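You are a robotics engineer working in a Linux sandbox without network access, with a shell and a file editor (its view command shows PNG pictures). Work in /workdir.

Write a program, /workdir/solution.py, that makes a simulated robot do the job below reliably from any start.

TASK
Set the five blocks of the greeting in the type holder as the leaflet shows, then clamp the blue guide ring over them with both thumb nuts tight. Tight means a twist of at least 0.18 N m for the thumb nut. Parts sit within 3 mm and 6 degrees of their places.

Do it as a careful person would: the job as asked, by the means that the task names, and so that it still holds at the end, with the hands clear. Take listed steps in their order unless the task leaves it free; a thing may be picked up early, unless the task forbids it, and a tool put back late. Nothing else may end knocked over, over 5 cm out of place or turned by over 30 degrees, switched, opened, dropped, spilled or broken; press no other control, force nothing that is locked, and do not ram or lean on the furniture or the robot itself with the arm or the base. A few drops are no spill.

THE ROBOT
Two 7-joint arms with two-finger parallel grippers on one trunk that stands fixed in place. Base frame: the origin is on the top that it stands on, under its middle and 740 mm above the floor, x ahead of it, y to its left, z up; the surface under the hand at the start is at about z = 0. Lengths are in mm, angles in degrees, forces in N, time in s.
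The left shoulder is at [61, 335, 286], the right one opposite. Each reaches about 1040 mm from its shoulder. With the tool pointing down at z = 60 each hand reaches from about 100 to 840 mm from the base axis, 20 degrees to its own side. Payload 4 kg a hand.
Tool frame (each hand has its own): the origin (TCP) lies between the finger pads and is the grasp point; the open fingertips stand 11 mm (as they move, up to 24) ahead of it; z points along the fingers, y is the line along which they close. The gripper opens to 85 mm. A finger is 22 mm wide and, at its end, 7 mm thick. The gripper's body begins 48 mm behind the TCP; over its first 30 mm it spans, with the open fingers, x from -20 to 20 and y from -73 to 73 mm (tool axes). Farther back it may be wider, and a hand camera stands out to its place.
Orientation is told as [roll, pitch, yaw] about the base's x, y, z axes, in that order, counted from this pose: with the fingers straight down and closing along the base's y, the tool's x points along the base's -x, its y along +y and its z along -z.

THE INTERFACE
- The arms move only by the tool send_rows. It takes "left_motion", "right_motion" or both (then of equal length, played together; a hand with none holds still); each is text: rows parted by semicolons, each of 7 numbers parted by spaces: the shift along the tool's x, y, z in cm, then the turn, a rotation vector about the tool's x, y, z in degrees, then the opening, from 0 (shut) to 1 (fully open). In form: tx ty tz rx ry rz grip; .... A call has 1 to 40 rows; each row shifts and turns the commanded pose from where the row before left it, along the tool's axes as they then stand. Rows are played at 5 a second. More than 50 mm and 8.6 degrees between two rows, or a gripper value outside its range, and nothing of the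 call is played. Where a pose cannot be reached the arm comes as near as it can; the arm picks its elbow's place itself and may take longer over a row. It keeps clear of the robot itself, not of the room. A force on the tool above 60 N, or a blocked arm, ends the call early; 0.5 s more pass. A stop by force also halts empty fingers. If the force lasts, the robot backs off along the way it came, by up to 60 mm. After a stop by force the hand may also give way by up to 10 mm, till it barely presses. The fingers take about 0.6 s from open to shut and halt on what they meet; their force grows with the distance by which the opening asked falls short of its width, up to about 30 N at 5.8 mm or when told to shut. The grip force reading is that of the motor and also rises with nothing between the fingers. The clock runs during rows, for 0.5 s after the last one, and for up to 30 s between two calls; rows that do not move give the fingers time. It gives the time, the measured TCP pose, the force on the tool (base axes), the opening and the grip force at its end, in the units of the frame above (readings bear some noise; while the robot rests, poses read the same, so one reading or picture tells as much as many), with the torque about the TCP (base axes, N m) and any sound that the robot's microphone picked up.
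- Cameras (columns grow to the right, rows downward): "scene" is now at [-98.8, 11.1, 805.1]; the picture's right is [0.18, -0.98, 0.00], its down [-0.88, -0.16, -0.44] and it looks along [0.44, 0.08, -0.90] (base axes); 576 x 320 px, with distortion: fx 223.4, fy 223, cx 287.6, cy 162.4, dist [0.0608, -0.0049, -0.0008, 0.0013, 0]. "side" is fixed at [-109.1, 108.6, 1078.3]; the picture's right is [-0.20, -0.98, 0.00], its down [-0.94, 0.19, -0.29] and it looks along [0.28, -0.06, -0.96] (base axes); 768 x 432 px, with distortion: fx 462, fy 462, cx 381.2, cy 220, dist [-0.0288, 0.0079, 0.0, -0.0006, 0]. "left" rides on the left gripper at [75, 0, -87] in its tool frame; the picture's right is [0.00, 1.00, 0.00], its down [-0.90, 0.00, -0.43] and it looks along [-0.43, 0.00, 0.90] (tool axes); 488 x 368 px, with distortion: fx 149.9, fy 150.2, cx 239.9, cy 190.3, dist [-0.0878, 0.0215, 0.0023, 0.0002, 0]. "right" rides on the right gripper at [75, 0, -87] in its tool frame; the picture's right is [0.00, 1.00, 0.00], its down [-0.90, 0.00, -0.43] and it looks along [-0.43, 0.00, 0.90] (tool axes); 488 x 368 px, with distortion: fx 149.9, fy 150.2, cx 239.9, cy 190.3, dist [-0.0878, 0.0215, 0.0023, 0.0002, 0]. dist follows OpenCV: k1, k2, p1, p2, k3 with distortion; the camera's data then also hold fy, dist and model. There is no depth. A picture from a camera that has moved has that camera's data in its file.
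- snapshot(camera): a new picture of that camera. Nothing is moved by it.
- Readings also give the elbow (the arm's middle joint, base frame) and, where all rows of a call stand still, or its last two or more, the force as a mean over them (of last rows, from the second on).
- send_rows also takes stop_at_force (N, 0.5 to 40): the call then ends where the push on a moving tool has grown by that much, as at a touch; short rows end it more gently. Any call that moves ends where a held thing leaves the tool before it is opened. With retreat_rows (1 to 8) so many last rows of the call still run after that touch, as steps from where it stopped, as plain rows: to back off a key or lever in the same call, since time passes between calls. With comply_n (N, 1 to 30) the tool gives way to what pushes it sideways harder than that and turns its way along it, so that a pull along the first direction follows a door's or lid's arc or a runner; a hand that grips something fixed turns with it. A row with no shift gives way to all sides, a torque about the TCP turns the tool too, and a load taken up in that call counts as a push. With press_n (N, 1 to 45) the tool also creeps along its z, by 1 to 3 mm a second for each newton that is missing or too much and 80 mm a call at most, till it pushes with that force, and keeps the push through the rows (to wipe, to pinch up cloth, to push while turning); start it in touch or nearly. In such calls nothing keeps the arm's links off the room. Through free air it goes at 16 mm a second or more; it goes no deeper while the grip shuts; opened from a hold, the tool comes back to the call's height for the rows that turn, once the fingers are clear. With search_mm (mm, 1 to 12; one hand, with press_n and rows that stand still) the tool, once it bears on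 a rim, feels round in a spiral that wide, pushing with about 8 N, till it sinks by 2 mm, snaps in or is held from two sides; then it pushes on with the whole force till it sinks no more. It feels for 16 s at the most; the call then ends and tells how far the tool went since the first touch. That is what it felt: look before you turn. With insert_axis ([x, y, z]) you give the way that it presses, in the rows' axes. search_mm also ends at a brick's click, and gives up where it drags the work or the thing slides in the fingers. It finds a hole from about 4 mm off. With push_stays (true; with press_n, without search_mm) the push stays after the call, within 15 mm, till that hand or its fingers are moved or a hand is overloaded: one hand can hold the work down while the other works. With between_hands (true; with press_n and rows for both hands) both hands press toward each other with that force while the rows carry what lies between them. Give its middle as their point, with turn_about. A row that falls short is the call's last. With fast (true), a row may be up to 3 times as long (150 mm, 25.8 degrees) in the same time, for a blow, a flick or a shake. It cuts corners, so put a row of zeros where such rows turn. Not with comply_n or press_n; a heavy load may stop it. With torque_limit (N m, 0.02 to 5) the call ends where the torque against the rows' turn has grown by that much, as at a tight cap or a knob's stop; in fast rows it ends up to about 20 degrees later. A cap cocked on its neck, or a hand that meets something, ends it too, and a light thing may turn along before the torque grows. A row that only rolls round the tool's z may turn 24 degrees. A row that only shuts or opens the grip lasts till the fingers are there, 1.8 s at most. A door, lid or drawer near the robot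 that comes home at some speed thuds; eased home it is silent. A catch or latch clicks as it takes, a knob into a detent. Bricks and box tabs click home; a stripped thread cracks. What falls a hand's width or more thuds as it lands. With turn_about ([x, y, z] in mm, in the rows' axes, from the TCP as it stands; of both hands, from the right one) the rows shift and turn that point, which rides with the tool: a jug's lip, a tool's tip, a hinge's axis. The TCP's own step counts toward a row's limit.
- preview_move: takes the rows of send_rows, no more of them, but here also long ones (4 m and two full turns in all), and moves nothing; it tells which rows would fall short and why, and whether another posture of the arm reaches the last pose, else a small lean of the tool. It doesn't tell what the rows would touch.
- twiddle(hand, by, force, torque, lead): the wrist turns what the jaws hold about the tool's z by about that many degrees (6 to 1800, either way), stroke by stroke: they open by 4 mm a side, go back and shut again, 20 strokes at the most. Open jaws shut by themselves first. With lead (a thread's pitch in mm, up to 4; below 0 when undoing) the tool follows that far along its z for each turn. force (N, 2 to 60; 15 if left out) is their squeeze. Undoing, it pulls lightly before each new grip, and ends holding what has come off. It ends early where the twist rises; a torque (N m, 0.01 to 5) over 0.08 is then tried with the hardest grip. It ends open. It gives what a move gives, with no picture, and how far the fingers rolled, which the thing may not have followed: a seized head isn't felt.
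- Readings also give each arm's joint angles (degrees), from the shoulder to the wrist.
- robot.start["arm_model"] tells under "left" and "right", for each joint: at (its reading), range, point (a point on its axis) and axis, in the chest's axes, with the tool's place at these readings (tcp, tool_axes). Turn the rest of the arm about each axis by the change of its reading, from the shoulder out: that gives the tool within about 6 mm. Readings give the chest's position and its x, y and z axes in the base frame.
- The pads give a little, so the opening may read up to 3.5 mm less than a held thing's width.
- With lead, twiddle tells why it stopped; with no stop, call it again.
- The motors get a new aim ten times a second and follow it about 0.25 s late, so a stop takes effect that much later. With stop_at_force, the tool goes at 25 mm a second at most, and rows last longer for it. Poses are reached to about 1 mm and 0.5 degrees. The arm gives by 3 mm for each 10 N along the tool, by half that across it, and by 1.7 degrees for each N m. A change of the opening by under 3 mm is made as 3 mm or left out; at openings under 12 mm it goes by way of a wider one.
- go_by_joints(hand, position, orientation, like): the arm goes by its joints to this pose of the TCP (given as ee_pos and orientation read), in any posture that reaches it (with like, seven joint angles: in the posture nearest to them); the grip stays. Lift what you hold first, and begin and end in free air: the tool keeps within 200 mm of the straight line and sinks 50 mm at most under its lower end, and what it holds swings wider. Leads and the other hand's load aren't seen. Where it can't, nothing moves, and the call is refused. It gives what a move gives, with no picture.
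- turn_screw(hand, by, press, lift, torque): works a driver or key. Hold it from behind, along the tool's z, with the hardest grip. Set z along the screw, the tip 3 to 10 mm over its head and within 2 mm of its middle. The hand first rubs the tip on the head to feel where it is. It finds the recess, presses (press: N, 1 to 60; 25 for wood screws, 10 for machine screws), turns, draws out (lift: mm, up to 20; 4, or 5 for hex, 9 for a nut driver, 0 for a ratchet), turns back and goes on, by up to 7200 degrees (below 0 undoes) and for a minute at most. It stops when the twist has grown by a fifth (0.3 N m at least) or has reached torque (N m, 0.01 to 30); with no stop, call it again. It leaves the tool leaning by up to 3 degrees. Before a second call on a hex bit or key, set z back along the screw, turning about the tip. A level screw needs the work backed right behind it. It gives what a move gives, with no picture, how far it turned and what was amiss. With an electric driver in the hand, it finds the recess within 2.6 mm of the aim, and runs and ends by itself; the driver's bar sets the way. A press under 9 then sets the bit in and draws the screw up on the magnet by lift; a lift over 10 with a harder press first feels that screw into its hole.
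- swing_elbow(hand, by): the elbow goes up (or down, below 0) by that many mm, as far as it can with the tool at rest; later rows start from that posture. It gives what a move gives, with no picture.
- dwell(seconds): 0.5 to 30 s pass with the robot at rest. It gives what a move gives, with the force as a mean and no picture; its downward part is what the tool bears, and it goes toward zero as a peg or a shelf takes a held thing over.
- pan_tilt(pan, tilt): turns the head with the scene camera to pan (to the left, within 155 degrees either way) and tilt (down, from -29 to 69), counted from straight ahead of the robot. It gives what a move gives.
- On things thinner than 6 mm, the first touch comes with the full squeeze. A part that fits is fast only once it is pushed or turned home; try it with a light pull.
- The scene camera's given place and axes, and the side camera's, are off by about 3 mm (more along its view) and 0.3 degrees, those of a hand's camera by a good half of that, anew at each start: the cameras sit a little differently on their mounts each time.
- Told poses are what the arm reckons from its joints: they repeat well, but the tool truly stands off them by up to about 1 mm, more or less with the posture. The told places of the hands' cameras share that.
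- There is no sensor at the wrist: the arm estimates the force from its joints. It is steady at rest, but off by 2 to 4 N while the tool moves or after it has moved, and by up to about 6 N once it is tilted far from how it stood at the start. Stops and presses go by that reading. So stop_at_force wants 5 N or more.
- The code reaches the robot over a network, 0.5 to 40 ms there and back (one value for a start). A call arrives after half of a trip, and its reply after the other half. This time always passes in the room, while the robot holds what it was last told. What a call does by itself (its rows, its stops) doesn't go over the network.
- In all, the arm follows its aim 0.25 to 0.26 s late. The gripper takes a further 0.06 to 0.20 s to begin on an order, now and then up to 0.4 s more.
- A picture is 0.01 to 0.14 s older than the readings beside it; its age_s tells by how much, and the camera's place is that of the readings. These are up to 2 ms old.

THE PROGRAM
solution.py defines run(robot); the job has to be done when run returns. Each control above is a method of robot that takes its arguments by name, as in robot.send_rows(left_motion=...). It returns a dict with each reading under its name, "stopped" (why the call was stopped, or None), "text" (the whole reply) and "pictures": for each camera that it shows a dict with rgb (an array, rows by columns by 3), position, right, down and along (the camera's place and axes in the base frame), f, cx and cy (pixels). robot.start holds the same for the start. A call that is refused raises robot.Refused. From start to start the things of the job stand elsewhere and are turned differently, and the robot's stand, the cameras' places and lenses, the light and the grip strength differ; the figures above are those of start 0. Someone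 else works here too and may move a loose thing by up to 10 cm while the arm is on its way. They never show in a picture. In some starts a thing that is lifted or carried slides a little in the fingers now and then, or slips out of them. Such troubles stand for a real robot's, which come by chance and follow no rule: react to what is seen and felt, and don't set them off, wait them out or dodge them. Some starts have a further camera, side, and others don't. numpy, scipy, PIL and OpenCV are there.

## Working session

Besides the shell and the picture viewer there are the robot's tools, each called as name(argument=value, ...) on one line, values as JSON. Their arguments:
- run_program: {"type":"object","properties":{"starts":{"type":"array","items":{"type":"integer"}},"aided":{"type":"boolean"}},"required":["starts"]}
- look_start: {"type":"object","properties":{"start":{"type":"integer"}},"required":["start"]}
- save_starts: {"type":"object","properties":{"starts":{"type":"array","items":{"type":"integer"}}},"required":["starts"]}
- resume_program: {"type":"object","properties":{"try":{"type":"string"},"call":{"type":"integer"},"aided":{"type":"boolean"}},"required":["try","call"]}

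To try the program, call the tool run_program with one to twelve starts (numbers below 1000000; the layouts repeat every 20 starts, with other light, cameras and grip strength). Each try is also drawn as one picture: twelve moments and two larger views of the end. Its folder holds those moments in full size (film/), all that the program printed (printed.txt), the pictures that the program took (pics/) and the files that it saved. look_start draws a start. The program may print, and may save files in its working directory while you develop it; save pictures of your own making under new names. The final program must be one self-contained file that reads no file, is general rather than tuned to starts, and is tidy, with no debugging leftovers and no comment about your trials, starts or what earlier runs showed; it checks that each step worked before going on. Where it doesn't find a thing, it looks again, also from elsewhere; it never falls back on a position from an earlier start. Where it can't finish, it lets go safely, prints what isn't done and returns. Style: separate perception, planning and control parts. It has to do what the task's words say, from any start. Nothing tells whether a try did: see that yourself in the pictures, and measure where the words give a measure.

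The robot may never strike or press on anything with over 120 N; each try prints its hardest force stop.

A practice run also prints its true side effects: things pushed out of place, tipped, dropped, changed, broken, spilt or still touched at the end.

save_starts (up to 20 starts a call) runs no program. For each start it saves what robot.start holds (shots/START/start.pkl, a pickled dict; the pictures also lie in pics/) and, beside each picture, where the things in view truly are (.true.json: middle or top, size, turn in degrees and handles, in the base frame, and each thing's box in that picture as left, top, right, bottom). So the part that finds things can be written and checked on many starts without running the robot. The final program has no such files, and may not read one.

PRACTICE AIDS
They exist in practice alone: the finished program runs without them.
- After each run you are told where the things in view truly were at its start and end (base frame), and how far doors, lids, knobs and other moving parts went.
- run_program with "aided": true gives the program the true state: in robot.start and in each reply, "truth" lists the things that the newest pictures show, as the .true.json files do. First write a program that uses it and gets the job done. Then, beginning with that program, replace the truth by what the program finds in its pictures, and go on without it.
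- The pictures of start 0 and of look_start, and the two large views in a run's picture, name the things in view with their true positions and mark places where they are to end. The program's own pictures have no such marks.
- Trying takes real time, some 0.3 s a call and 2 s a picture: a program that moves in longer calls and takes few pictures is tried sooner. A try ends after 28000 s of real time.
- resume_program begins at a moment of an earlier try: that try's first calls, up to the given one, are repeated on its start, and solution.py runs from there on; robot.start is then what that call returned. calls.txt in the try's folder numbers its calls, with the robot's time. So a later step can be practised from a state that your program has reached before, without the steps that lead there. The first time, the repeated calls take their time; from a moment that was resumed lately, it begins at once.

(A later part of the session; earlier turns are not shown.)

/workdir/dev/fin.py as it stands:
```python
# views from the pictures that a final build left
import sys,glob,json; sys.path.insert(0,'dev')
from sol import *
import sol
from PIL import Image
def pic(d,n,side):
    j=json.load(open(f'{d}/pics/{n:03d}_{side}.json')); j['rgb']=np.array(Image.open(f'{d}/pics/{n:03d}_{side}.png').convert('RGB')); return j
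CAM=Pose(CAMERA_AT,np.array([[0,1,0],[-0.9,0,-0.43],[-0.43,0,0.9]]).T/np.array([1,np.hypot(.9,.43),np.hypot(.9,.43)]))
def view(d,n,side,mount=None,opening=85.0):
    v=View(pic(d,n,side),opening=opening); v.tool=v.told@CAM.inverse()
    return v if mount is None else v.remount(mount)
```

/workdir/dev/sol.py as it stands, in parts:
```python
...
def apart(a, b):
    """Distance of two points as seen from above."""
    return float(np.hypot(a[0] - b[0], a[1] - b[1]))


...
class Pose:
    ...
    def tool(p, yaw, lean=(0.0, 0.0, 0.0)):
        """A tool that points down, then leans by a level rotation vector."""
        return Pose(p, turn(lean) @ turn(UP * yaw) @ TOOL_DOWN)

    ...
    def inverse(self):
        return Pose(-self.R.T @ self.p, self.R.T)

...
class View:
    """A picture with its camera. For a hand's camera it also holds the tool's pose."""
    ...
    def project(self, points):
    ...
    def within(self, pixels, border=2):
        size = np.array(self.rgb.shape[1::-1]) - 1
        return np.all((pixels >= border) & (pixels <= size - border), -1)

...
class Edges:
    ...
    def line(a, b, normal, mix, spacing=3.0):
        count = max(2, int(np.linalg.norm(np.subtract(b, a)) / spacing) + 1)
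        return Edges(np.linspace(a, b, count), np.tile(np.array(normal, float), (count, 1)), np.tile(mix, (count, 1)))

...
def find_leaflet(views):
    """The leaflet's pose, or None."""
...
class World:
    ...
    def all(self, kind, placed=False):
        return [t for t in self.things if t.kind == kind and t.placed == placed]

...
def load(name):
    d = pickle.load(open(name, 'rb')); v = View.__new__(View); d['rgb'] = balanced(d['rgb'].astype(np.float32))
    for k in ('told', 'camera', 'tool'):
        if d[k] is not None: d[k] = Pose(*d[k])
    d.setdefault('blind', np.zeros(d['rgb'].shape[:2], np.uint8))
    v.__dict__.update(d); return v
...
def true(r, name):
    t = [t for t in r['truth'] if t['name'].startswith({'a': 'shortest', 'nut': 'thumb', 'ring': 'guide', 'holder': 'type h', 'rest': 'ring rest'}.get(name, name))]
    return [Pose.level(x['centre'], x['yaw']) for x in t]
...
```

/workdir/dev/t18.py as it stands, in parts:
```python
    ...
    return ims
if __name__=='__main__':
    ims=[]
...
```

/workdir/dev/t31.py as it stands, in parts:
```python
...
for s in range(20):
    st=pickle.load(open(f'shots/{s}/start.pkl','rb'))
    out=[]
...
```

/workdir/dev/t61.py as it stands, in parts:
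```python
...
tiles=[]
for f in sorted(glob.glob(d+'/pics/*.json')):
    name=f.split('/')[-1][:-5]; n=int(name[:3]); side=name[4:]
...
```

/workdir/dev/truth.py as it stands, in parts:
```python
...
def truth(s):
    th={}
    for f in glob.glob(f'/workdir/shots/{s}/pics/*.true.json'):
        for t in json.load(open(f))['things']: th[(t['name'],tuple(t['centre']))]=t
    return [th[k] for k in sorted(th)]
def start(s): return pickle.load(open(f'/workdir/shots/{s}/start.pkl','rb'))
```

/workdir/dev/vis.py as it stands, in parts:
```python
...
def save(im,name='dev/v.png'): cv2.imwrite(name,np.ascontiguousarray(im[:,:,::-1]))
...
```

View /tmp/a.png

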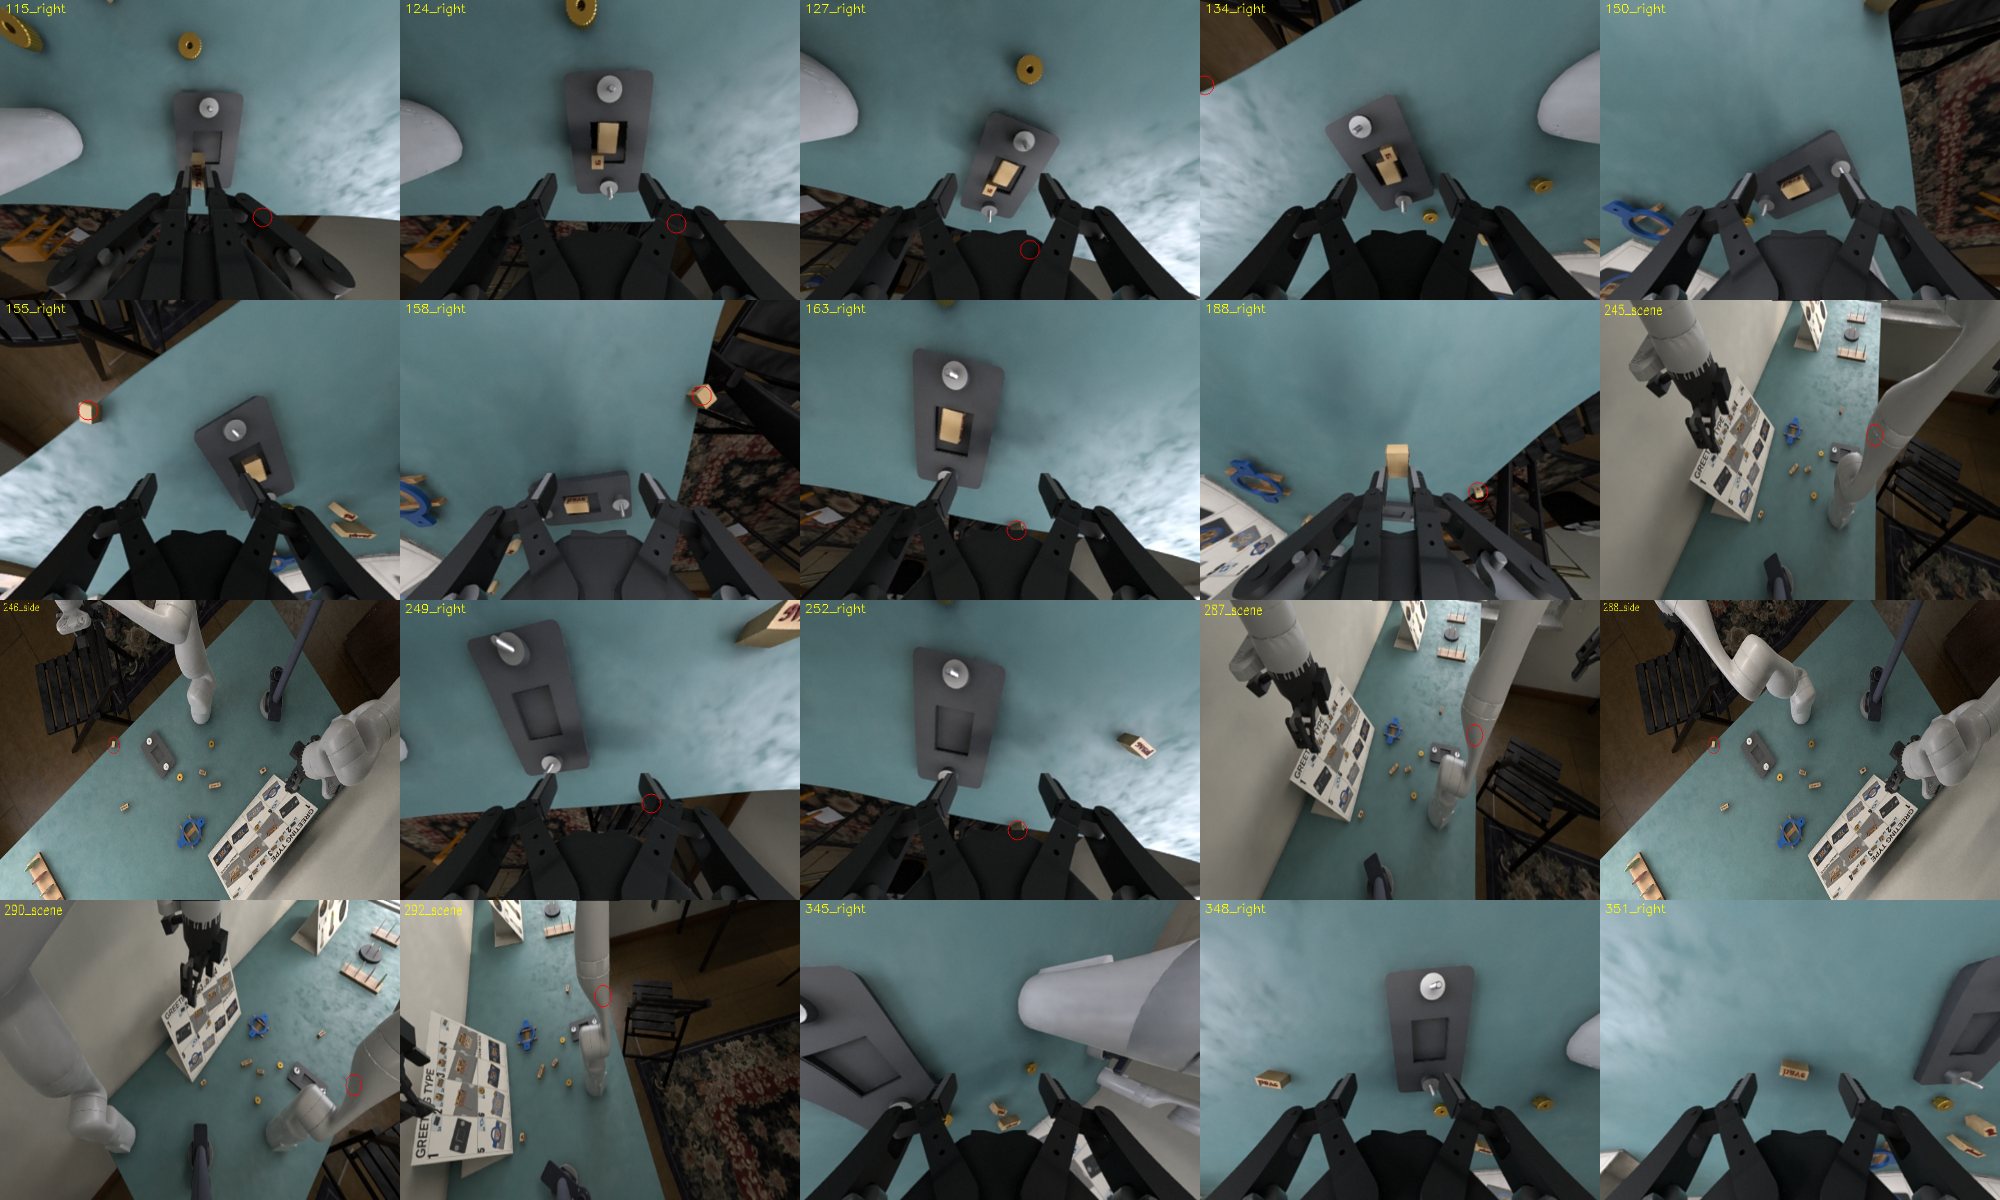

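```bash
cd /workdir && sed -n 1,60p src/b_view.py && sed -n 1,35p src/d_scene.py && sed -n 96,154p src/d_scene.py && cat src/d_stray.py
```

```text
# ======================================================================================
# Perception: pictures, and fitting the edges of a known shape to them
# ======================================================================================

TABLE_COLOUR = np.array([72.0, 100.0, 107.0], np.float32)


def balanced(rgb):
    """The picture with its colours scaled so that the table has its usual colour.
    Whatever the camera's cast, the table is the most teal of the large areas."""
    smooth = cv2.GaussianBlur(rgb, (0, 0), 2.0)[::3, ::3].reshape(-1, 3)
    red, green, blue = smooth.T
    teal = (green - red) / (green + red + 20) - (blue > 1.5 * green)
    colour = np.median(smooth[teal >= np.percentile(teal, 82)], 0) + 0.01
    for _ in range(2):
        red, green, blue = (smooth * (TABLE_COLOUR / colour) * (colour[1] / TABLE_COLOUR[1])).T
        table = smooth[(green - red > 0.085 * (green + red + 20)) & (blue < 1.35 * green) & (blue > 0.8 * green)]
        colour = np.median(table, 0) if len(table) > 200 else colour
    return rgb * (TABLE_COLOUR / colour)


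class View:
    """A picture with its camera. For a hand's camera it also holds the tool's pose."""

    def __init__(self, picture, tool=None, opening=None):
        self.rgb = balanced(np.asarray(picture["rgb"], np.float32))
        self.told = Pose(picture["position"], np.array([picture[k] for k in ("right", "down", "along")]).T)
        self.camera = self.told
        self.focal = np.array([picture["f"], picture.get("fy", picture["f"])], float)
        self.middle = np.array([picture["cx"], picture["cy"]], float)
        self.dist = np.array(picture.get("dist", np.zeros(5)), float)
        self.tool, self.opening = tool, opening
        self.blind = np.zeros(self.rgb.shape[:2], np.uint8)

    @cached_property
    def masks(self):
        red, green, blue = np.moveaxis(cv2.GaussianBlur(self.rgb, (0, 0), 0.8), -1, 0)
        greenish = green - red > 0.065 * (green + red + 20)
        deep_blue = (blue > 1.28 * green + 3) & (blue > 1.5 * red + 8)
        warm = red - blue > 0.05 * (red + blue + 20)
        grey = ~greenish & ~deep_blue & ~warm
        masks = {"table": greenish & (blue < 1.26 * green) & (blue > red), "blue": deep_blue, "warm": warm,
                 "brass": (red - blue > 0.36 * (red + blue + 20)) & (green > 0.62 * red),
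                 "paper": grey & (green > 105), "dark": grey & (green < 115),
                 "print": ndimage.binary_dilation(warm | deep_blue, iterations=2)}
        return {name: mask.astype(np.float32) for name, mask in masks.items()}

    def mask_at(self, name, points):
        """How much of a colour the picture shows at these points; none outside the picture."""
        pixels = self.project(points)
        shown = ndimage.map_coordinates(self.masks[name], [pixels[..., 1], pixels[..., 0]], order=1)
        return shown * self.within(pixels, 0)

    def remount(self, mount):
        """Apply a correction of the camera's place on the hand (shift and turn in the tool's axes)."""
        self.camera = self.told.nudged(np.r_[self.tool.R @ mount[:3], self.tool.R @ mount[3:]])
        return self

    def project(self, points):
        q = (np.asarray(points, float) - self.camera.p) @ self.camera.R
# ======================================================================================
# Perception: finding things on the table
# ======================================================================================

LEAFLET_WIDTH, LEAFLET_HEIGHT, LEAFLET_LEAN, LEAFLET_DEPTH = 420.0, 265.0, 0.5, 193.0
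TABLE_FRONT = 590.0         # from the leaflet's foot to the table's front edge
MAP_LOW, MAP_HIGH = np.array([-120.0, -800.0]), np.array([950.0, 850.0])


def table_map(step):
    """Points of a grid over the table, by x and y."""
    xs, ys = (np.arange(low, high, step) for low, high in zip(MAP_LOW, MAP_HIGH))
    return np.stack([*np.meshgrid(xs, ys, indexing="ij"), np.zeros((len(xs), len(ys)))], -1)


def box_kernel(boxes, yaw, step):
    """A filter over the table map that takes the mean over turned boxes (x from, x to, y from, y to)."""
    reach = int(max(np.hypot(max(-b[0], b[1]), max(-b[2], b[3])) for b in boxes) / step) + 1
    grid = np.stack([*np.meshgrid(*[np.arange(-reach, reach + 1) * step] * 2, indexing="ij")], -1)
    x, y = np.moveaxis(grid @ turn(UP * yaw)[:2, :2], -1, 0)
    inside = sum((x >= b[0]) & (x <= b[1]) & (y >= b[2]) & (y <= b[3]) for b in boxes)
    return (inside / inside.sum()).astype(np.float32)


def best_places(score_at, yaws, grid, count):
    """The highest peaks of a score over the table map and a list of turns."""
    scores = np.array([score_at(yaw) for yaw in yaws])
    best, which = scores.max(0), scores.argmax(0)
    peaks = np.argwhere(best == ndimage.maximum_filter(best, 7))
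    peaks = sorted(map(tuple, peaks), key=lambda at: -best[at])[:count]
    return [(Pose.level(grid[at], yaws[which[at]]), float(best[at])) for at in peaks]


def leaflet_points(xs, heights):
    """Points on the leaflet's face. Its origin is the middle of its foot, and its y points to the wall."""
            if score > 1.0 and all(solid.distance(pose.p) > b / 2 for solid in ROBOT_SOLIDS)][:2]


@dataclass
class Island:
    """A patch of one colour in a picture."""
    pixels: np.ndarray
    places: np.ndarray      # of its pixels, on a level plane
    area: float             # mm^2
    shore: float            # share of the pixels round it that show the table
    whole: bool             # neither cut by the picture's border nor by the gripper

    @property
    def centre(self):
        return self.places.mean(0)

    @property
    def radius(self):
        return float(np.linalg.norm(self.places - self.centre, axis=1).max())


def islands(view, colour, z, known=()):
    """The patches of a colour, apart from what lies within the hulls of the known point sets."""
    labels, _ = ndimage.label(view.masks[colour] * (1 - (view.shadow(known) | view.blind)), np.ones((3, 3)))
    found = []
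    for number, (rows, columns) in enumerate(ndimage.find_objects(labels), 1):
        window = tuple(slice(max(s.start - 5, 0), s.stop + 5) for s in (rows, columns))
        own = labels[window] == number
        if not 3 <= own.sum() <= 20000:
            continue
        corner = np.array([window[1].start, window[0].start])
        pixels = np.argwhere(own)[:, ::-1] + corner
        if view.rays(pixels)[:, 2].max() > -0.35:
            continue
        places = view.on_level(pixels, z)
        steps = view.on_level(pixels.mean(0) + np.array([[0, 0], [1, 0], [0, 1]]), z)
        area = len(pixels) * abs(np.cross(steps[1] - steps[0], steps[2] - steps[0])[2])
        distance = ndimage.distance_transform_edt(~ndimage.binary_fill_holes(own))
        shore = view.masks["table"][window][(distance > 2) & (distance <= 4)]
        found.append(Island(pixels, places, area, float(shore.mean()) if shore.size else 0.0, bool(view.sees(places, 0.0).all())))
    return found


def guess_ring(view, z):
    """Rough poses of blue patches of the ring's size."""
    poses = []
    for island in islands(view, "blue", z):
        if island.area > 2200 and 55 < island.radius < 110 and island.shore > 0.2:
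            spread = island.places[:, :2] - island.centre[:2]
            poses.append(Pose.level(island.centre, bearing(np.linalg.svd(spread, full_matrices=False)[2][0])))
    return poses


def small_things(view, known=()):
    """Patches of wood or brass that are of a block's or a nut's size and stand on the table."""
    return [island for island in islands(view, "warm", 12.0, known)
            if 70 < island.area < 4500 and island.radius < 70 and island.shore > 0.3]


# ======================================================================================
# Perception: a thing that has fallen and may lie anyhow, from pictures taken all round it
# ======================================================================================

STRAY_RANGE = 90.0          # how far from the point that the pictures aim at it is looked for
LARGEST_HEAP = 10000        # pixels; a larger patch of one colour is the floor
QUARTER_TURNS = [(0, 0, 0), (180, 0, 0), (90, 0, 0), (0, 90, 0)]


def box_skin(half, step):
    rows = []
    for axis, sign in FACES:
        points = list(itertools.product(*([sign * h] if i == axis else spaced(h, step) for i, h in enumerate(half))))
        normal = np.eye(3)[axis] * sign * 4 * np.prod(half) / half[axis] / len(points)
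        rows += [np.r_[point, normal] for point in points]
    return np.array(rows)


def turned_skin(profile, step):
    """The profile is a list of (radius, height) that has the outside on its left."""
    rows = []
    for a, b in itertools.pairwise(np.array(profile)):
        shares = spaced(0.5, step / np.linalg.norm(b - a)) + 0.5
        for radius, z in a + np.outer(shares, b - a):
            angles = spaced(180.0, np.degrees(step / radius))
            out, up = (b - a)[::-1] * [-1, 1] * 2 * np.pi * radius / len(shares) / len(angles)
            rows += [np.r_[radius * heading(angle) + z * UP, out * heading(angle) + up * UP] for angle in angles]
    return np.array(rows)


@lru_cache(maxsize=None)
def skin(kind):
    """Points spread over a thing, and their outward normals, each as long as the area that it stands for."""
    if kind == "ring":
        tab = box_skin(np.array([TAB_END - RING_OUTER, TAB_WIDTH, RING_THICK]) / 2, 5.0)
        rows = [tab + [s * (TAB_END + RING_OUTER) / 2, 0, -RING_THICK / 2, 0, 0, 0] for s in (1, -1)]
        profile = [(RING_INNER, -RING_THICK), (RING_INNER, 0), (RING_OUTER, 0), (RING_OUTER, -RING_THICK), (RING_INNER, -RING_THICK)]
        rows = np.vstack(rows + [turned_skin(profile, 5.0)])
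    elif kind == "nut":
        top, shoulder = NUT_HEIGHT / 2, NUT_HEIGHT / 2 - NUT_HEAD
        rows = turned_skin([(NUT_BORE, top), (NUT_RADIUS, top), (NUT_RADIUS, shoulder), (NUT_NECK, shoulder), (NUT_NECK, -top), (NUT_BORE, -top)], 2.6)
    else:
        rows = box_skin(half_size(kind), 2.5 + BLOCK_LENGTH[kind] / 60)
    return rows[:, :3], rows[:, 3:]


def colour_of(kind):
    return "blue" if kind == "ring" else "warm"


def thing_hulls(thing, growth=1.0):
    """Point sets whose hulls cover a wooden, brass or blue thing."""
    if thing.kind == "rest":
        return [thing.pose(centre + CORNER_SIGNS * (half + 25 * (growth - 1))) for centre, half in REST_BARS]
    return [thing.pose(points * growth) for points in hulls(thing.kind)]


class Relief:
    """The height of the known things round a point. They are made a little slimmer, so that a stray may lean on them."""

    def __init__(self, centre, things):
        self.step, line, levels = 1.5, spaced(2 * STRAY_RANGE, 1.5), np.arange(1.0, 70.0)
        self.corner = centre[:2] + line[0]
        grid = np.stack(np.meshgrid(line, line, indexing="ij"), -1) + centre[:2]
        self.heights = np.zeros(grid.shape[:2])
        for solid in (solid for thing in things for solid in thing_solids(thing)):
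            near = np.linalg.norm(grid - solid.pose.p[:2], axis=-1) < np.linalg.norm(solid.half) + solid.rounding
            columns = np.pad(grid[near], ((0, 0), (0, 1)))[:, None] + np.outer(levels, UP)
            self.heights[near] = np.maximum(self.heights[near], ((solid.distance(columns) < -0.9) * (levels + 1)).max(1))

    def gap(self, points):
        """How high points are above it."""
        cells = np.clip(np.round((points[..., :2] - self.corner) / self.step).astype(int), 0, len(self.heights) - 1)
        return points[..., 2] - self.heights[cells[..., 0], cells[..., 1]]


class Witness:
    """What one picture says of a stray: 1 where its colour shows and no known thing explains that, -1 where it doesn't show."""

    def __init__(self, view, kind, things, relief, on_table):
        self.view, colour = view, colour_of(kind)
        rays = view.rays(np.moveaxis(np.indices(view.blind.shape)[::-1], 0, -1))
        slopes = rays / np.minimum(rays[..., 2:], -1e-3)
        floor = np.zeros(view.blind.shape)
        for z in np.arange(1.0, 48.0, 2.0):
            floor[relief.gap(view.camera.p + slopes * (z - view.camera.p[2])) < 0] = z
        alike = [points for t in things if t.kind != "holder" and colour_of(t.kind) == colour for points in thing_hulls(t, 1.06)]
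        on_wood = np.where(view.masks["brass"], 0.6, -0.3) if kind == "nut" else 0.0
        patches = ndimage.label(view.masks[colour])[0]
        may_be_part = (np.bincount(patches.ravel())[patches] < LARGEST_HEAP) & on_table(view.camera.p - slopes * view.camera.p[2], 0.0)
        says = np.where(view.masks[colour], np.where(view.shadow(alike), on_wood, may_be_part), -1.0)
        says *= view.sees(view.camera.p + slopes * (15.0 - view.camera.p[2]))
        self.maps = np.dstack([cv2.GaussianBlur(says, (0, 0), 1.0), floor, inkiness(view.rgb)]).astype(np.float32)

    def at(self, points):
        """For rows of points: what it says of them, whether no known thing hides them, and their inkiness."""
        pixels = self.view.project(points).astype(np.float32)
        says, floor, ink = np.moveaxis(cv2.remap(self.maps, pixels, None, cv2.INTER_LINEAR), -1, 0)
        open_to_it = points[..., 2] > floor - 2.0
        return says * open_to_it, open_to_it, ink


class StraySearch:
    """Finds the pose in which a thing covers most of its unexplained colour and least of any other, while it rests on something."""

    def __init__(self, views, kind, centre, things, on_table):
        self.kind, self.centre = kind, centre
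        self.relief = Relief(centre, things)
        self.witnesses = [Witness(view, kind, things, self.relief, on_table) for view in views]
        self.points, self.normals = skin(kind)
        self.section = np.linalg.norm(self.normals, axis=1).sum() / 4
        self.random = np.random.default_rng(0)

    def placed(self, p, R):
        return p[:, None] + self.points @ R.transpose(0, 2, 1)

    def areas(self, p, R):
        """For each pose, witness and point of the skin: the area that it shows, times what the witness says."""
        points, areas = self.placed(p, R), []
        for witness in self.witnesses:
            sight = np.einsum("ni,nij->nj", witness.view.camera.p - p, R)
            facing = np.maximum(sight / np.linalg.norm(sight, axis=1, keepdims=True) @ self.normals.T, 0)
            areas.append(facing * witness.at(points)[0] / len(self.witnesses))
        return np.stack(areas, 1)

    def rate(self, p, R):
        gap = self.relief.gap(self.placed(p, R)).min(1)
        return self.areas(p, R).sum((1, 2)) / self.section - 0.05 * np.maximum(np.abs(gap - 0.5) - 1.0, 0)

    def rested(self, p, R):
        return p - np.outer(self.relief.gap(self.placed(p, R)).min(1), UP)

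    def seeds(self):
        """Points that show the unexplained colour from all sides."""
        points = self.centre * SIDEWAYS + self.random.uniform((-STRAY_RANGE, -STRAY_RANGE, 0), (STRAY_RANGE, STRAY_RANGE, 55), (300, 300, 3))
        says = np.array([witness.at(points)[0] for witness in self.witnesses])
        return points[(says.mean(0) > 0.3) & (says.min(0) > -0.4) & (self.relief.gap(points) > 0)]

    def climb(self, seeds, R, may_tilt):
        """Let many poses improve by ever smaller random steps, and keep ever fewer of them. Gives the best score and pose."""
        inner = self.random.choice(self.points, len(R)) * (1.0 if self.kind == "ring" else self.random.random((len(R), 1)))
        p = self.rested(self.random.choice(seeds, len(R)) - np.einsum("nij,nj->ni", R, inner), R)
        scores = self.rate(p, R)
        ways = np.r_[1, 1, 1, np.array([may_tilt, may_tilt, 1]) * 70 / np.linalg.norm(self.points, axis=1).max()]
        for size, count in ((6, 120), (4, 60), (3, 30), (2, 16), (1.4, 10), (0.9, 6), (0.5, 3)):
            keep = np.argsort(-scores)[:count]
            p, R, scores = p[keep], R[keep], scores[keep]
            for _ in range(5):
                parents = np.tile(np.arange(count), max(5, 120 // count))
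                steps = self.random.normal(size=(len(parents), 6)) * ways * size * (self.random.random((len(parents), 6)) < 0.6)
                new_R = np.vstack([R, Rotation.from_rotvec(steps[:, 3:], degrees=True).as_matrix() @ R[parents]])
                new_p = np.vstack([p, p[parents] + steps[:, :3]])
                new_scores = np.r_[scores, self.rate(new_p[count:], new_R[count:])]
                best = new_scores.reshape(-1, count).argmax(0) * count + np.arange(count)
                p, R, scores = new_p[best], new_R[best], new_scores[best]
        best = scores.argmax()
        return scores[best], Pose(p[best], R[best])

    def run(self, count=2500):
        """The area that the stray explains and its pose, or None. A pose flat on a face is preferred."""
        seeds = self.seeds()
        if len(seeds) < 12:
            return None
        yaws = Rotation.from_rotvec(np.outer(self.random.uniform(0, 360, count), UP), degrees=True)
        faces = Rotation.from_rotvec(self.random.choice(QUARTER_TURNS[:1] if self.kind == "ring" else QUARTER_TURNS, count), degrees=True)
        tilts = Rotation.from_rotvec(self.random.normal(size=(count, 3)) * (14 if self.kind == "ring" else 40), degrees=True)
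        flat_score, flat = self.climb(seeds, (yaws * faces).as_matrix(), False)
        score, pose = self.climb(seeds, (tilts * yaws * faces).as_matrix(), True)
        note("stray", self.kind, len(seeds), "flat %.3f" % flat_score, ps(flat), "free %.3f" % score, ps(pose))  #dbg
        if flat_score > score - 0.025:
            score, pose = flat_score, Pose(self.rested(flat.p[None], flat.R[None])[0], flat.R)
        areas = self.areas(pose.p[None], pose.R[None])
        note("stray purity %.2f" % (areas.sum() / np.abs(areas).sum()))  #dbg
        if score < 0.15 or areas.sum() < 0.72 * np.abs(areas).sum():
            return None
        return score * self.section, self.print_up(pose) if self.kind in BLOCK_LENGTH else pose

    def print_up(self, pose):
        """Of the poses in which a block takes up the same room, the one that has the print where ink shows, or else out of sight."""
        half = half_size(self.kind)
        middle = np.array([[(x, y, half[2]) for x in spaced(4.0, 1.0) for y in spaced(3.0, 1.0)]])

        def ink_shown(option):
            total = 0.0
            for witness in self.witnesses:
                sight = witness.view.camera.p - option(UP * half[2])
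                says, open_to_it, ink = witness.at(option(middle))
                weight = max(option.R[:, 2] @ sight / np.linalg.norm(sight) - 0.2, 0.0)
                total += weight * np.mean(open_to_it * (says > -0.2) * (np.minimum(ink, 0.2) - 0.045))
            note("ink", ps(option), round(total, 3))  #dbg
            return total

        turns = [(0, 0, 0), (0, 180, 0)] + ([(0, 90, 0), (0, -90, 0)] if half[0] == half[2] else [])
        return max((pose @ Pose(R=turn(vector)) for vector in turns), key=ink_shown)
```

```bash
cd /workdir && cat > dev/t62.py <<'E'
import sys; sys.path.insert(0,'dev')
from fin import *
import cv2,pickle,os
from multiprocessing import Pool
def one(s):
    st=pickle.load(open(f'shots/{s}/start.pkl','rb'))
    views=[View(p) for p in st['pictures'].values()]
    L=find_leaflet(views)
    xs,ys=np.meshgrid(np.arange(-1200,1200,4.0),np.arange(250,-750,-4.0))
    P=L(np.stack([xs,ys,0*xs],-1).reshape(-1,3))
    out=np.zeros((len(P),3),np.uint8); 
    for name in ('left','right','scene','side'):
        if name not in st['pictures']: continue
        v=View(st['pictures'][name]); px=v.project(P); ok=v.within(px)&np.isfinite(px).all(1)
        rgb=st['pictures'][name]['rgb']; q=np.nan_to_num(px).astype(int)
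        out[ok]=rgb[q[ok,1],q[ok,0]]
    im=out.reshape(*xs.shape,3).copy()
    for a in (-600,600): cv2.line(im,((a+1200)//4,0),((a+1200)//4,250),(255,0,0),1)
    cv2.line(im,(0,(250+590)//4),(600,(250+590)//4),(255,255,0),1)
    cv2.putText(im,str(s),(5,15),0,0.5,(255,255,0),1)
    tr=[]
    for f in glob.glob(f'shots/{s}/pics/*.true.json'):
        j=json.load(open(f)); j=j if isinstance(j,list) else j.get('things',j)
        for t in j:
            m=t.get('middle') if isinstance(t,dict) else None
            if m is not None: tr.append(L.inverse()(np.array(m,float))[:2])
    return im,tr
if __name__=='__main__':
    ss=[s for s in range(2000,2020) if os.path.exists(f'shots/{s}')]
    with Pool(8) as p: r=p.map(one,ss)
    tiles=[a for a,_ in r]
    while len(tiles)%3: tiles.append(tiles[0]*0)
    Image.fromarray(np.vstack([np.hstack(tiles[i:i+3]) for i in range(0,len(tiles),3)])).save('/tmp/a.png')
    T=np.array([t for _,tr in r for t in tr]); print(len(T)); 
    if len(T): print(T.min(0),T.max(0))
E
nproc; time python dev/t62.py
```

```text
2
0
real	0m12.864s
user	0m23.771s
sys	0m0.505s
```

View /tmp/a.png

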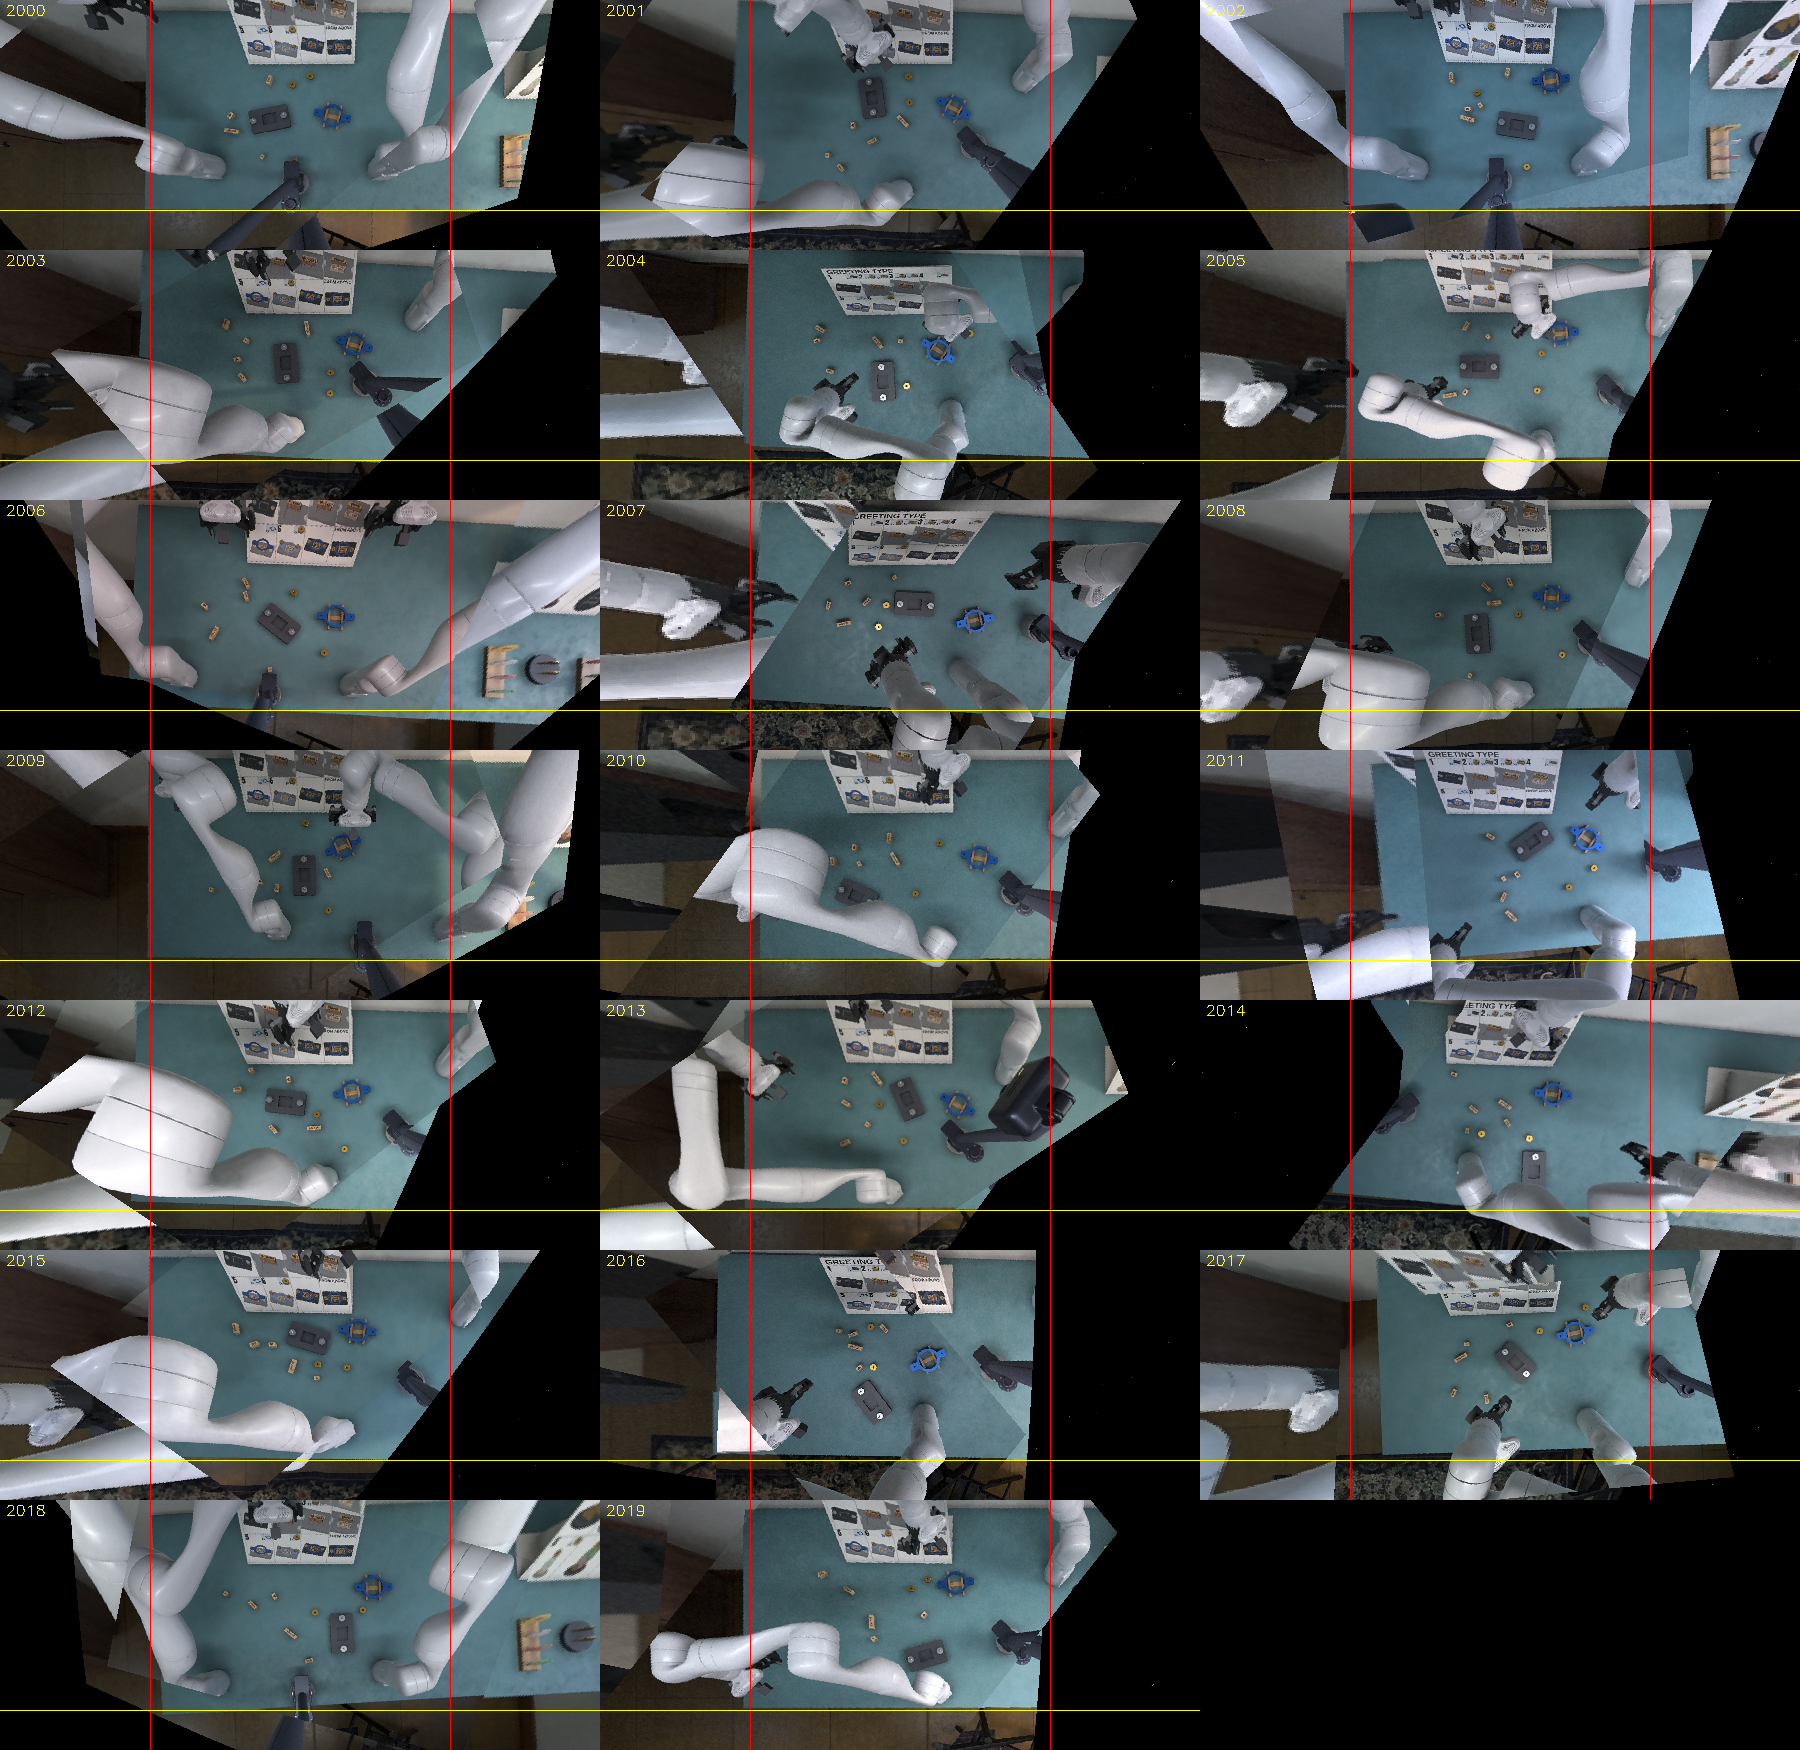

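```bash
cd /workdir && cat > dev/t63.py <<'E'
import sys; sys.path.insert(0,'dev')
from fin import *
import cv2
d=sys.argv[1]; a,b=int(sys.argv[2]),int(sys.argv[3]); P=np.array(eval(sys.argv[4]),float)
tiles=[]
for f in sorted(glob.glob(d+'/pics/*.json')):
    name=f.split('/')[-1][:-5]; n=int(name[:3]); side=name[4:]
    if not a<=n<=b or side not in('left','right'): continue
    v=view(d,n,side); im=pic(d,n,side)['rgb']
    px=np.nan_to_num(v.project(P[None])[0]).clip(-1000,1000)
    if not (0<px[0]<488 and 0<px[1]<368) or apart(v.tool.p,P)>110: t=cv2.resize(im,(250,200))
    else: t=cv2.resize(cv2.getRectSubPix(im,(125,100),(float(px[0]),float(px[1]))),(250,200),interpolation=cv2.INTER_CUBIC)
    cv2.putText(t,name[:3]+' '+str(v.tool.p.round().astype(int).tolist()),(3,13),0,0.45,(255,255,0),1); tiles.append(t)
while len(tiles)%8: tiles.append(tiles[0]*0)
Image.fromarray(np.vstack([np.hstack(tiles[i:i+8]) for i in range(0,len(tiles),8)])).save('/tmp/a.png')
E
python dev/t63.py runs/047_start69 200 450 "(269,231,25)"; sed -n 1,354p src/o_skills.py | sed -n '60,290p'
```

```text
def release(arm):
    """Open the fingers and go up. Gives the pose in which the thing was let go."""
    pose = arm.pose @ arm.load.hold
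    arm.grip(arm.load.grasp.release)
    arm.load = None
    lift_clear(arm)
    return pose


def set_down(cell, arm, planned=()):
    """Put the held thing on the table, in the first pose, planned or near by, that can be reached and is seen to be free."""
    load, world = arm.load, cell.world
    near = planned[0].p if planned else arm.pose.p
    for target in itertools.islice(itertools.chain(planned, drop_off(arm.side, load.kind, load.grasp, near, world)), 24):
        tool = target @ load.hold.inverse()

        def has_room():
            return is_free(world, load.kind, target, solids(world), 4.0) and can_set_down(arm.side, target, load.grasp, solids(world))

        if has_room() and cell.travel(arm, [hover(arm, tool, arm.opening)]) and cell.look(arm) and has_room():
            arm.lower(arm.aim.p[2] - tool.p[2] + 3.0, 14.0)
            note("set down", load.kind, (arm.pose.p[2] - tool.p[2]).round(1))  #dbg
            pose = release(arm)
            world.things.append(Thing(load.kind, pose if load.astray else level_at(pose, target.p[2]), astray=load.astray))
            return
    raise Setback(f"no place to set the {load.kind} down")


def slide_holder(cell, arm, move):
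    take(arm, move.thing, move.grasp)
    arm.through(move.target @ move.grasp.tool, step=4.0, angle=1.5)
    lag = arm.aim.step_to(arm.pose)
    arm.through(arm.aim.nudged(lag * [1, 1, 0, 0, 0, 1]))
    cell.world.move_holder(level_at(release(arm), 0.0), None)


def push_holder(cell, arm, begin, end, target):
    arm.grip(0.0)
    if not cell.travel(arm, [hover(arm, begin, 0.0)]) or arm.lower(arm.aim.p[2] - begin.p[2], 15.0):
        raise Setback("no way to the holder's side")
    cell.world.move_holder(target, None)
    arm.through(end, end.nudged(0.3 * end.step_to(begin)), step=4.0)
    lift_clear(arm)


# ======================================================================================
# Control: putting things into their seats
# ======================================================================================

PUSH = 1.3                  # how far the hand is sent past a wall, to bring a block against it
PECKS = [radius * heading(angle) for radius, angles in ((0.0, [0]), (0.6, (0, 180, 90, 270)), (1.2, range(45, 405, 45)), (1.8, range(0, 360, 40)))
         for angle in angles]


def bring_to_holder(cell, arm, seat):
    """Carry the load over its seat, and measure it and the holder in one picture. The seat is in the holder's frame."""
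    world, load = cell.world, arm.load
    for _ in range(4):
        before = world.holder.pose
        tool = before @ seat @ load.hold.inverse()
        ahead = tool.R[:, 0] * [-1, -1, 0]
        if not cell.travel(arm, (hover(arm, tool, arm.opening).shifted(ahead * by) for by in (35.0, 15.0, 0.0))):
            raise Setback("no way to the holder")
        view = cell.look(arm)
        check_grip(arm)
        hold, load.hold = load.hold, check_hold(arm, view, 15.0)
        if slide(hold, load.hold) > 2.2:
            load.grasp = replace(load.grasp, tool=load.hold.inverse())
            continue
        if world.holder.view is not view:
            cell.inspect(world.holder.pose.p, arm.side)
        if world.holder.view is None:
            break
        if apart(before.p, world.holder.pose.p) < 8 and abs(wrap(before.yaw - world.holder.pose.yaw)) < 5:
            if can_seat(arm.side, load.kind, world.holder.pose @ seat, load.grasp, round_holder(world)):
                return
            break
    raise Setback("the holder is not where it can be filled")


def line_up(arm, tool, tolerance):
    """Bring the hand exactly to a pose just above the holder, and see that its load has stayed put."""
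    arm.settle(tool, tolerance)
    view = arm.snapshot()
    log_view(view)  #dbg
    check_hold(arm, view)


class Slot:
    """Tool poses that put the held block at a shift from its slot, with its foot at a height."""

    def __init__(self, arm, holder):
        self.arm, self.hold = arm, arm.load.hold
        self.origin = holder @ Pose((*SLOTS[arm.load.kind], BLOCK_HEIGHT / 2))

    def block(self, x, y, height):
        return self.origin @ Pose((x, y, height))

    def __call__(self, x, y, height):
        return self.block(x, y, height) @ self.hold.inverse()

    @property
    def place(self):
        """The held block's shift, and the height of its foot."""
        return self.origin.inverse()((self.arm.pose @ self.hold).p)

    def shift(self, x, y, z=0.0):
        return self.arm.aim.shifted(self.origin.R @ [x, y, z])

    def lower_to(self, height, slow=8.0, step=1.5):
        self.arm.lower(self.place[2] - height, slow, step=step)
        note("height", self.place.round(1))  #dbg
        return self.place[2]


def seat_outer_block(arm, slot, alone):
    """A block of the top or bottom row goes in with room to spare, and is then pushed into its corner.
    The second of a row comes ever nearer to its neighbour, till it gets past the pocket's rim."""
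    out_x, out_y = np.sign(SLOTS[arm.load.kind])
    x, y = out_x * (-2.0 if alone else 1.5), -2.0 * out_y
    arm.through(slot(x, y, SAFE_HEIGHT))
    line_up(arm, slot(x, y, POCKET_FLOOR + BLOCK_HEIGHT + 3), 0.8)
    if not alone:
        if slot.lower_to(PLATE_TOP + 5, 0.0) > PLATE_TOP + 8:
            raise Setback("a block caught on its neighbour")
        for nearer in (0.2, -0.35, -0.9, -1.45):
            arm.settle(slot(out_x * nearer, y, PLATE_TOP + 2.5), 0.3)
            if slot.lower_to(PLATE_TOP - 4, step=0.7) < PLATE_TOP - 2.5:
                break
        else:
            raise Setback("a block finds no room beside its neighbour")
    if slot.lower_to(POCKET_FLOOR - 2.5, 6.0) > POCKET_FLOOR + 3.5:
        raise Setback("a block caught on the pocket's rim")
    push = POCKET_PLAY + PUSH
    arm.through(slot.shift(0, 0, 1.0), slot.shift((out_x * push - x) * alone, out_y * push - y, 1.0), step=1.0)
    note("pushed", slot.place.round(1), arm.reply[arm.side + "_wrist_force"])  #dbg
    release(arm)


def seat_last_block(cell, arm, slot):
    """The middle row fills the gap: it is worked in edge first, and let go when it is in the pocket."""
    tops, spare = POCKET_FLOOR + BLOCK_HEIGHT, 3.0
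    sign = wedge_sides(arm.side, slot.block(0, 0, POCKET_FLOOR), arm.load.grasp, round_holder(cell.world))[0]

    def tilted(y, height, share=1.0):
        return wedged(slot.block(0, sign * y, height), sign, share) @ slot.hold.inverse()

    arm.through(slot(0, 0, SAFE_HEIGHT), tilted(POCKET_PLAY - spare, tops + 12), angle=4.0)
    line_up(arm, tilted(POCKET_PLAY - spare, tops + 3), 0.6)
    start = arm.pose.p[2]
    felt = arm.lower(8.5)
    depth = start - arm.pose.p[2] - 3
    note("wedge", felt, round(depth, 1))  #dbg
    if depth < 0.5:
        raise Setback("the last block finds no gap")
    offset = tilted(POCKET_PLAY - spare, tops - depth).step_to(arm.aim)
    height = tops - depth + (0.8 if felt else 3.0)
    arm.through(*(tilted(y, height).nudged(offset) for y in (POCKET_PLAY - spare, POCKET_PLAY + 1.0)), step=1.0)
    arm.follow([tilted(POCKET_PLAY + 1.0, height, share).nudged(offset) for share in np.linspace(0.9, 0, 10)])
    note("upright", slot.place.round(1), arm.reply[arm.side + "_wrist_force"])  #dbg
    if slot.lower_to(tops - 7) > tops - 5:
        raise Setback("the last block caught on its neighbours")
    above = slot.shift(0, -sign * (POCKET_PLAY + 1.0), PLATE_TOP + 1.5 - slot.place[2])
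    for x in (0.0, 0.6, -0.6, 1.2, -1.2, 0.3, -0.3, 1.8, -1.8):
        start = above.shifted(slot.origin.R[:, 0] * x)
        arm.through(start.shifted(UP * 4), start, step=3.0)
        if slot.lower_to(PLATE_TOP - 2.2) < PLATE_TOP - 1.3:
            release(arm)
            return
    raise Setback("the last block caught on the pocket's rim")


def feel_top(arm, point):
    """Press with shut fingers on a face that should be at this point. Gives how much higher it is."""
    yaw = arm.aim.yaw_and_lean()[0]
    arm.grip(0.0)
    start = max(point[2] + 13, SAFE_HEIGHT - 12)
    arm.through(Pose.tool((*point[:2], start + finger_reach(0.0)), yaw))
    arm.lower(start - point[2] + 2.5, 15.0, 8.0)
    excess = arm.pose.p[2] - finger_reach(0.0) - point[2]
    note("pressed", round(excess, 1))  #dbg
    lift_clear(arm)
    return excess


def ring_height(arm):
    """How high a picture shows the held ring's underside at the higher of its two holes."""
    check_grip(arm)
    view = arm.snapshot()
    log_view(view)  #dbg
    holes = (view.tool @ check_hold(arm, view, 8.0))([(x, 0, -RING_THICK) for x in (STUD_X, -STUD_X)])
    note("holes", holes[:, 2].round(1), arm.reply[arm.side + "_wrist_force"])  #dbg
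    return holes[:, 2].max()


def dip_ring(arm, target):
    """Bring the ring's holes a little way onto the studs. Tells whether both went on.
    A ring that misses turns in the fingers before the touch is felt, so a picture has to tell."""
    tool = target @ arm.load.hold.inverse()
    arm.through(hover(arm, tool, arm.opening))
    line_up(arm, tool.shifted(UP * (STUD_TOP - COLLAR_TOP + 2.5)), 0.35)
    arm.lower(6.5)
    return ring_height(arm) < STUD_TOP - 2.0


def seat_ring(arm, target):
    gripped = arm.load.hold
    for shift in PECKS[:13]:
        if dip_ring(arm, target @ Pose(shift)):
            arm.lower(STUD_TOP - COLLAR_TOP - 2.0, 20.0)
            if ring_height(arm) < COLLAR_TOP + 2.5:
                release(arm)
                return
        lift_clear(arm)
        arm.load.hold = check_hold(arm, arm.snapshot(), 8.0)
        if slide(gripped, arm.load.hold) > 8.0:
            break
    raise Setback("the ring does not go onto the studs")


# ======================================================================================
# Control: the nuts
# ======================================================================================

NUT_OPENING = 2 * NUT_RADIUS + 13
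NUT_GRIP = UP * (finger_reach(2 * NUT_RADIUS) - 2.5)        # from the middle of a nut to the TCP that turns it
MOST_STROKES = 19
SNUG_TWIST, TIGHT_TWIST, UNDOING_TWIST = 0.15, 0.21, 1.0    # N m
TEST_TWISTS = (0.3, 0.25, 0.25, 0.22, 0.22, 0.22)           # the fingers may slip before the higher ones are reached
```

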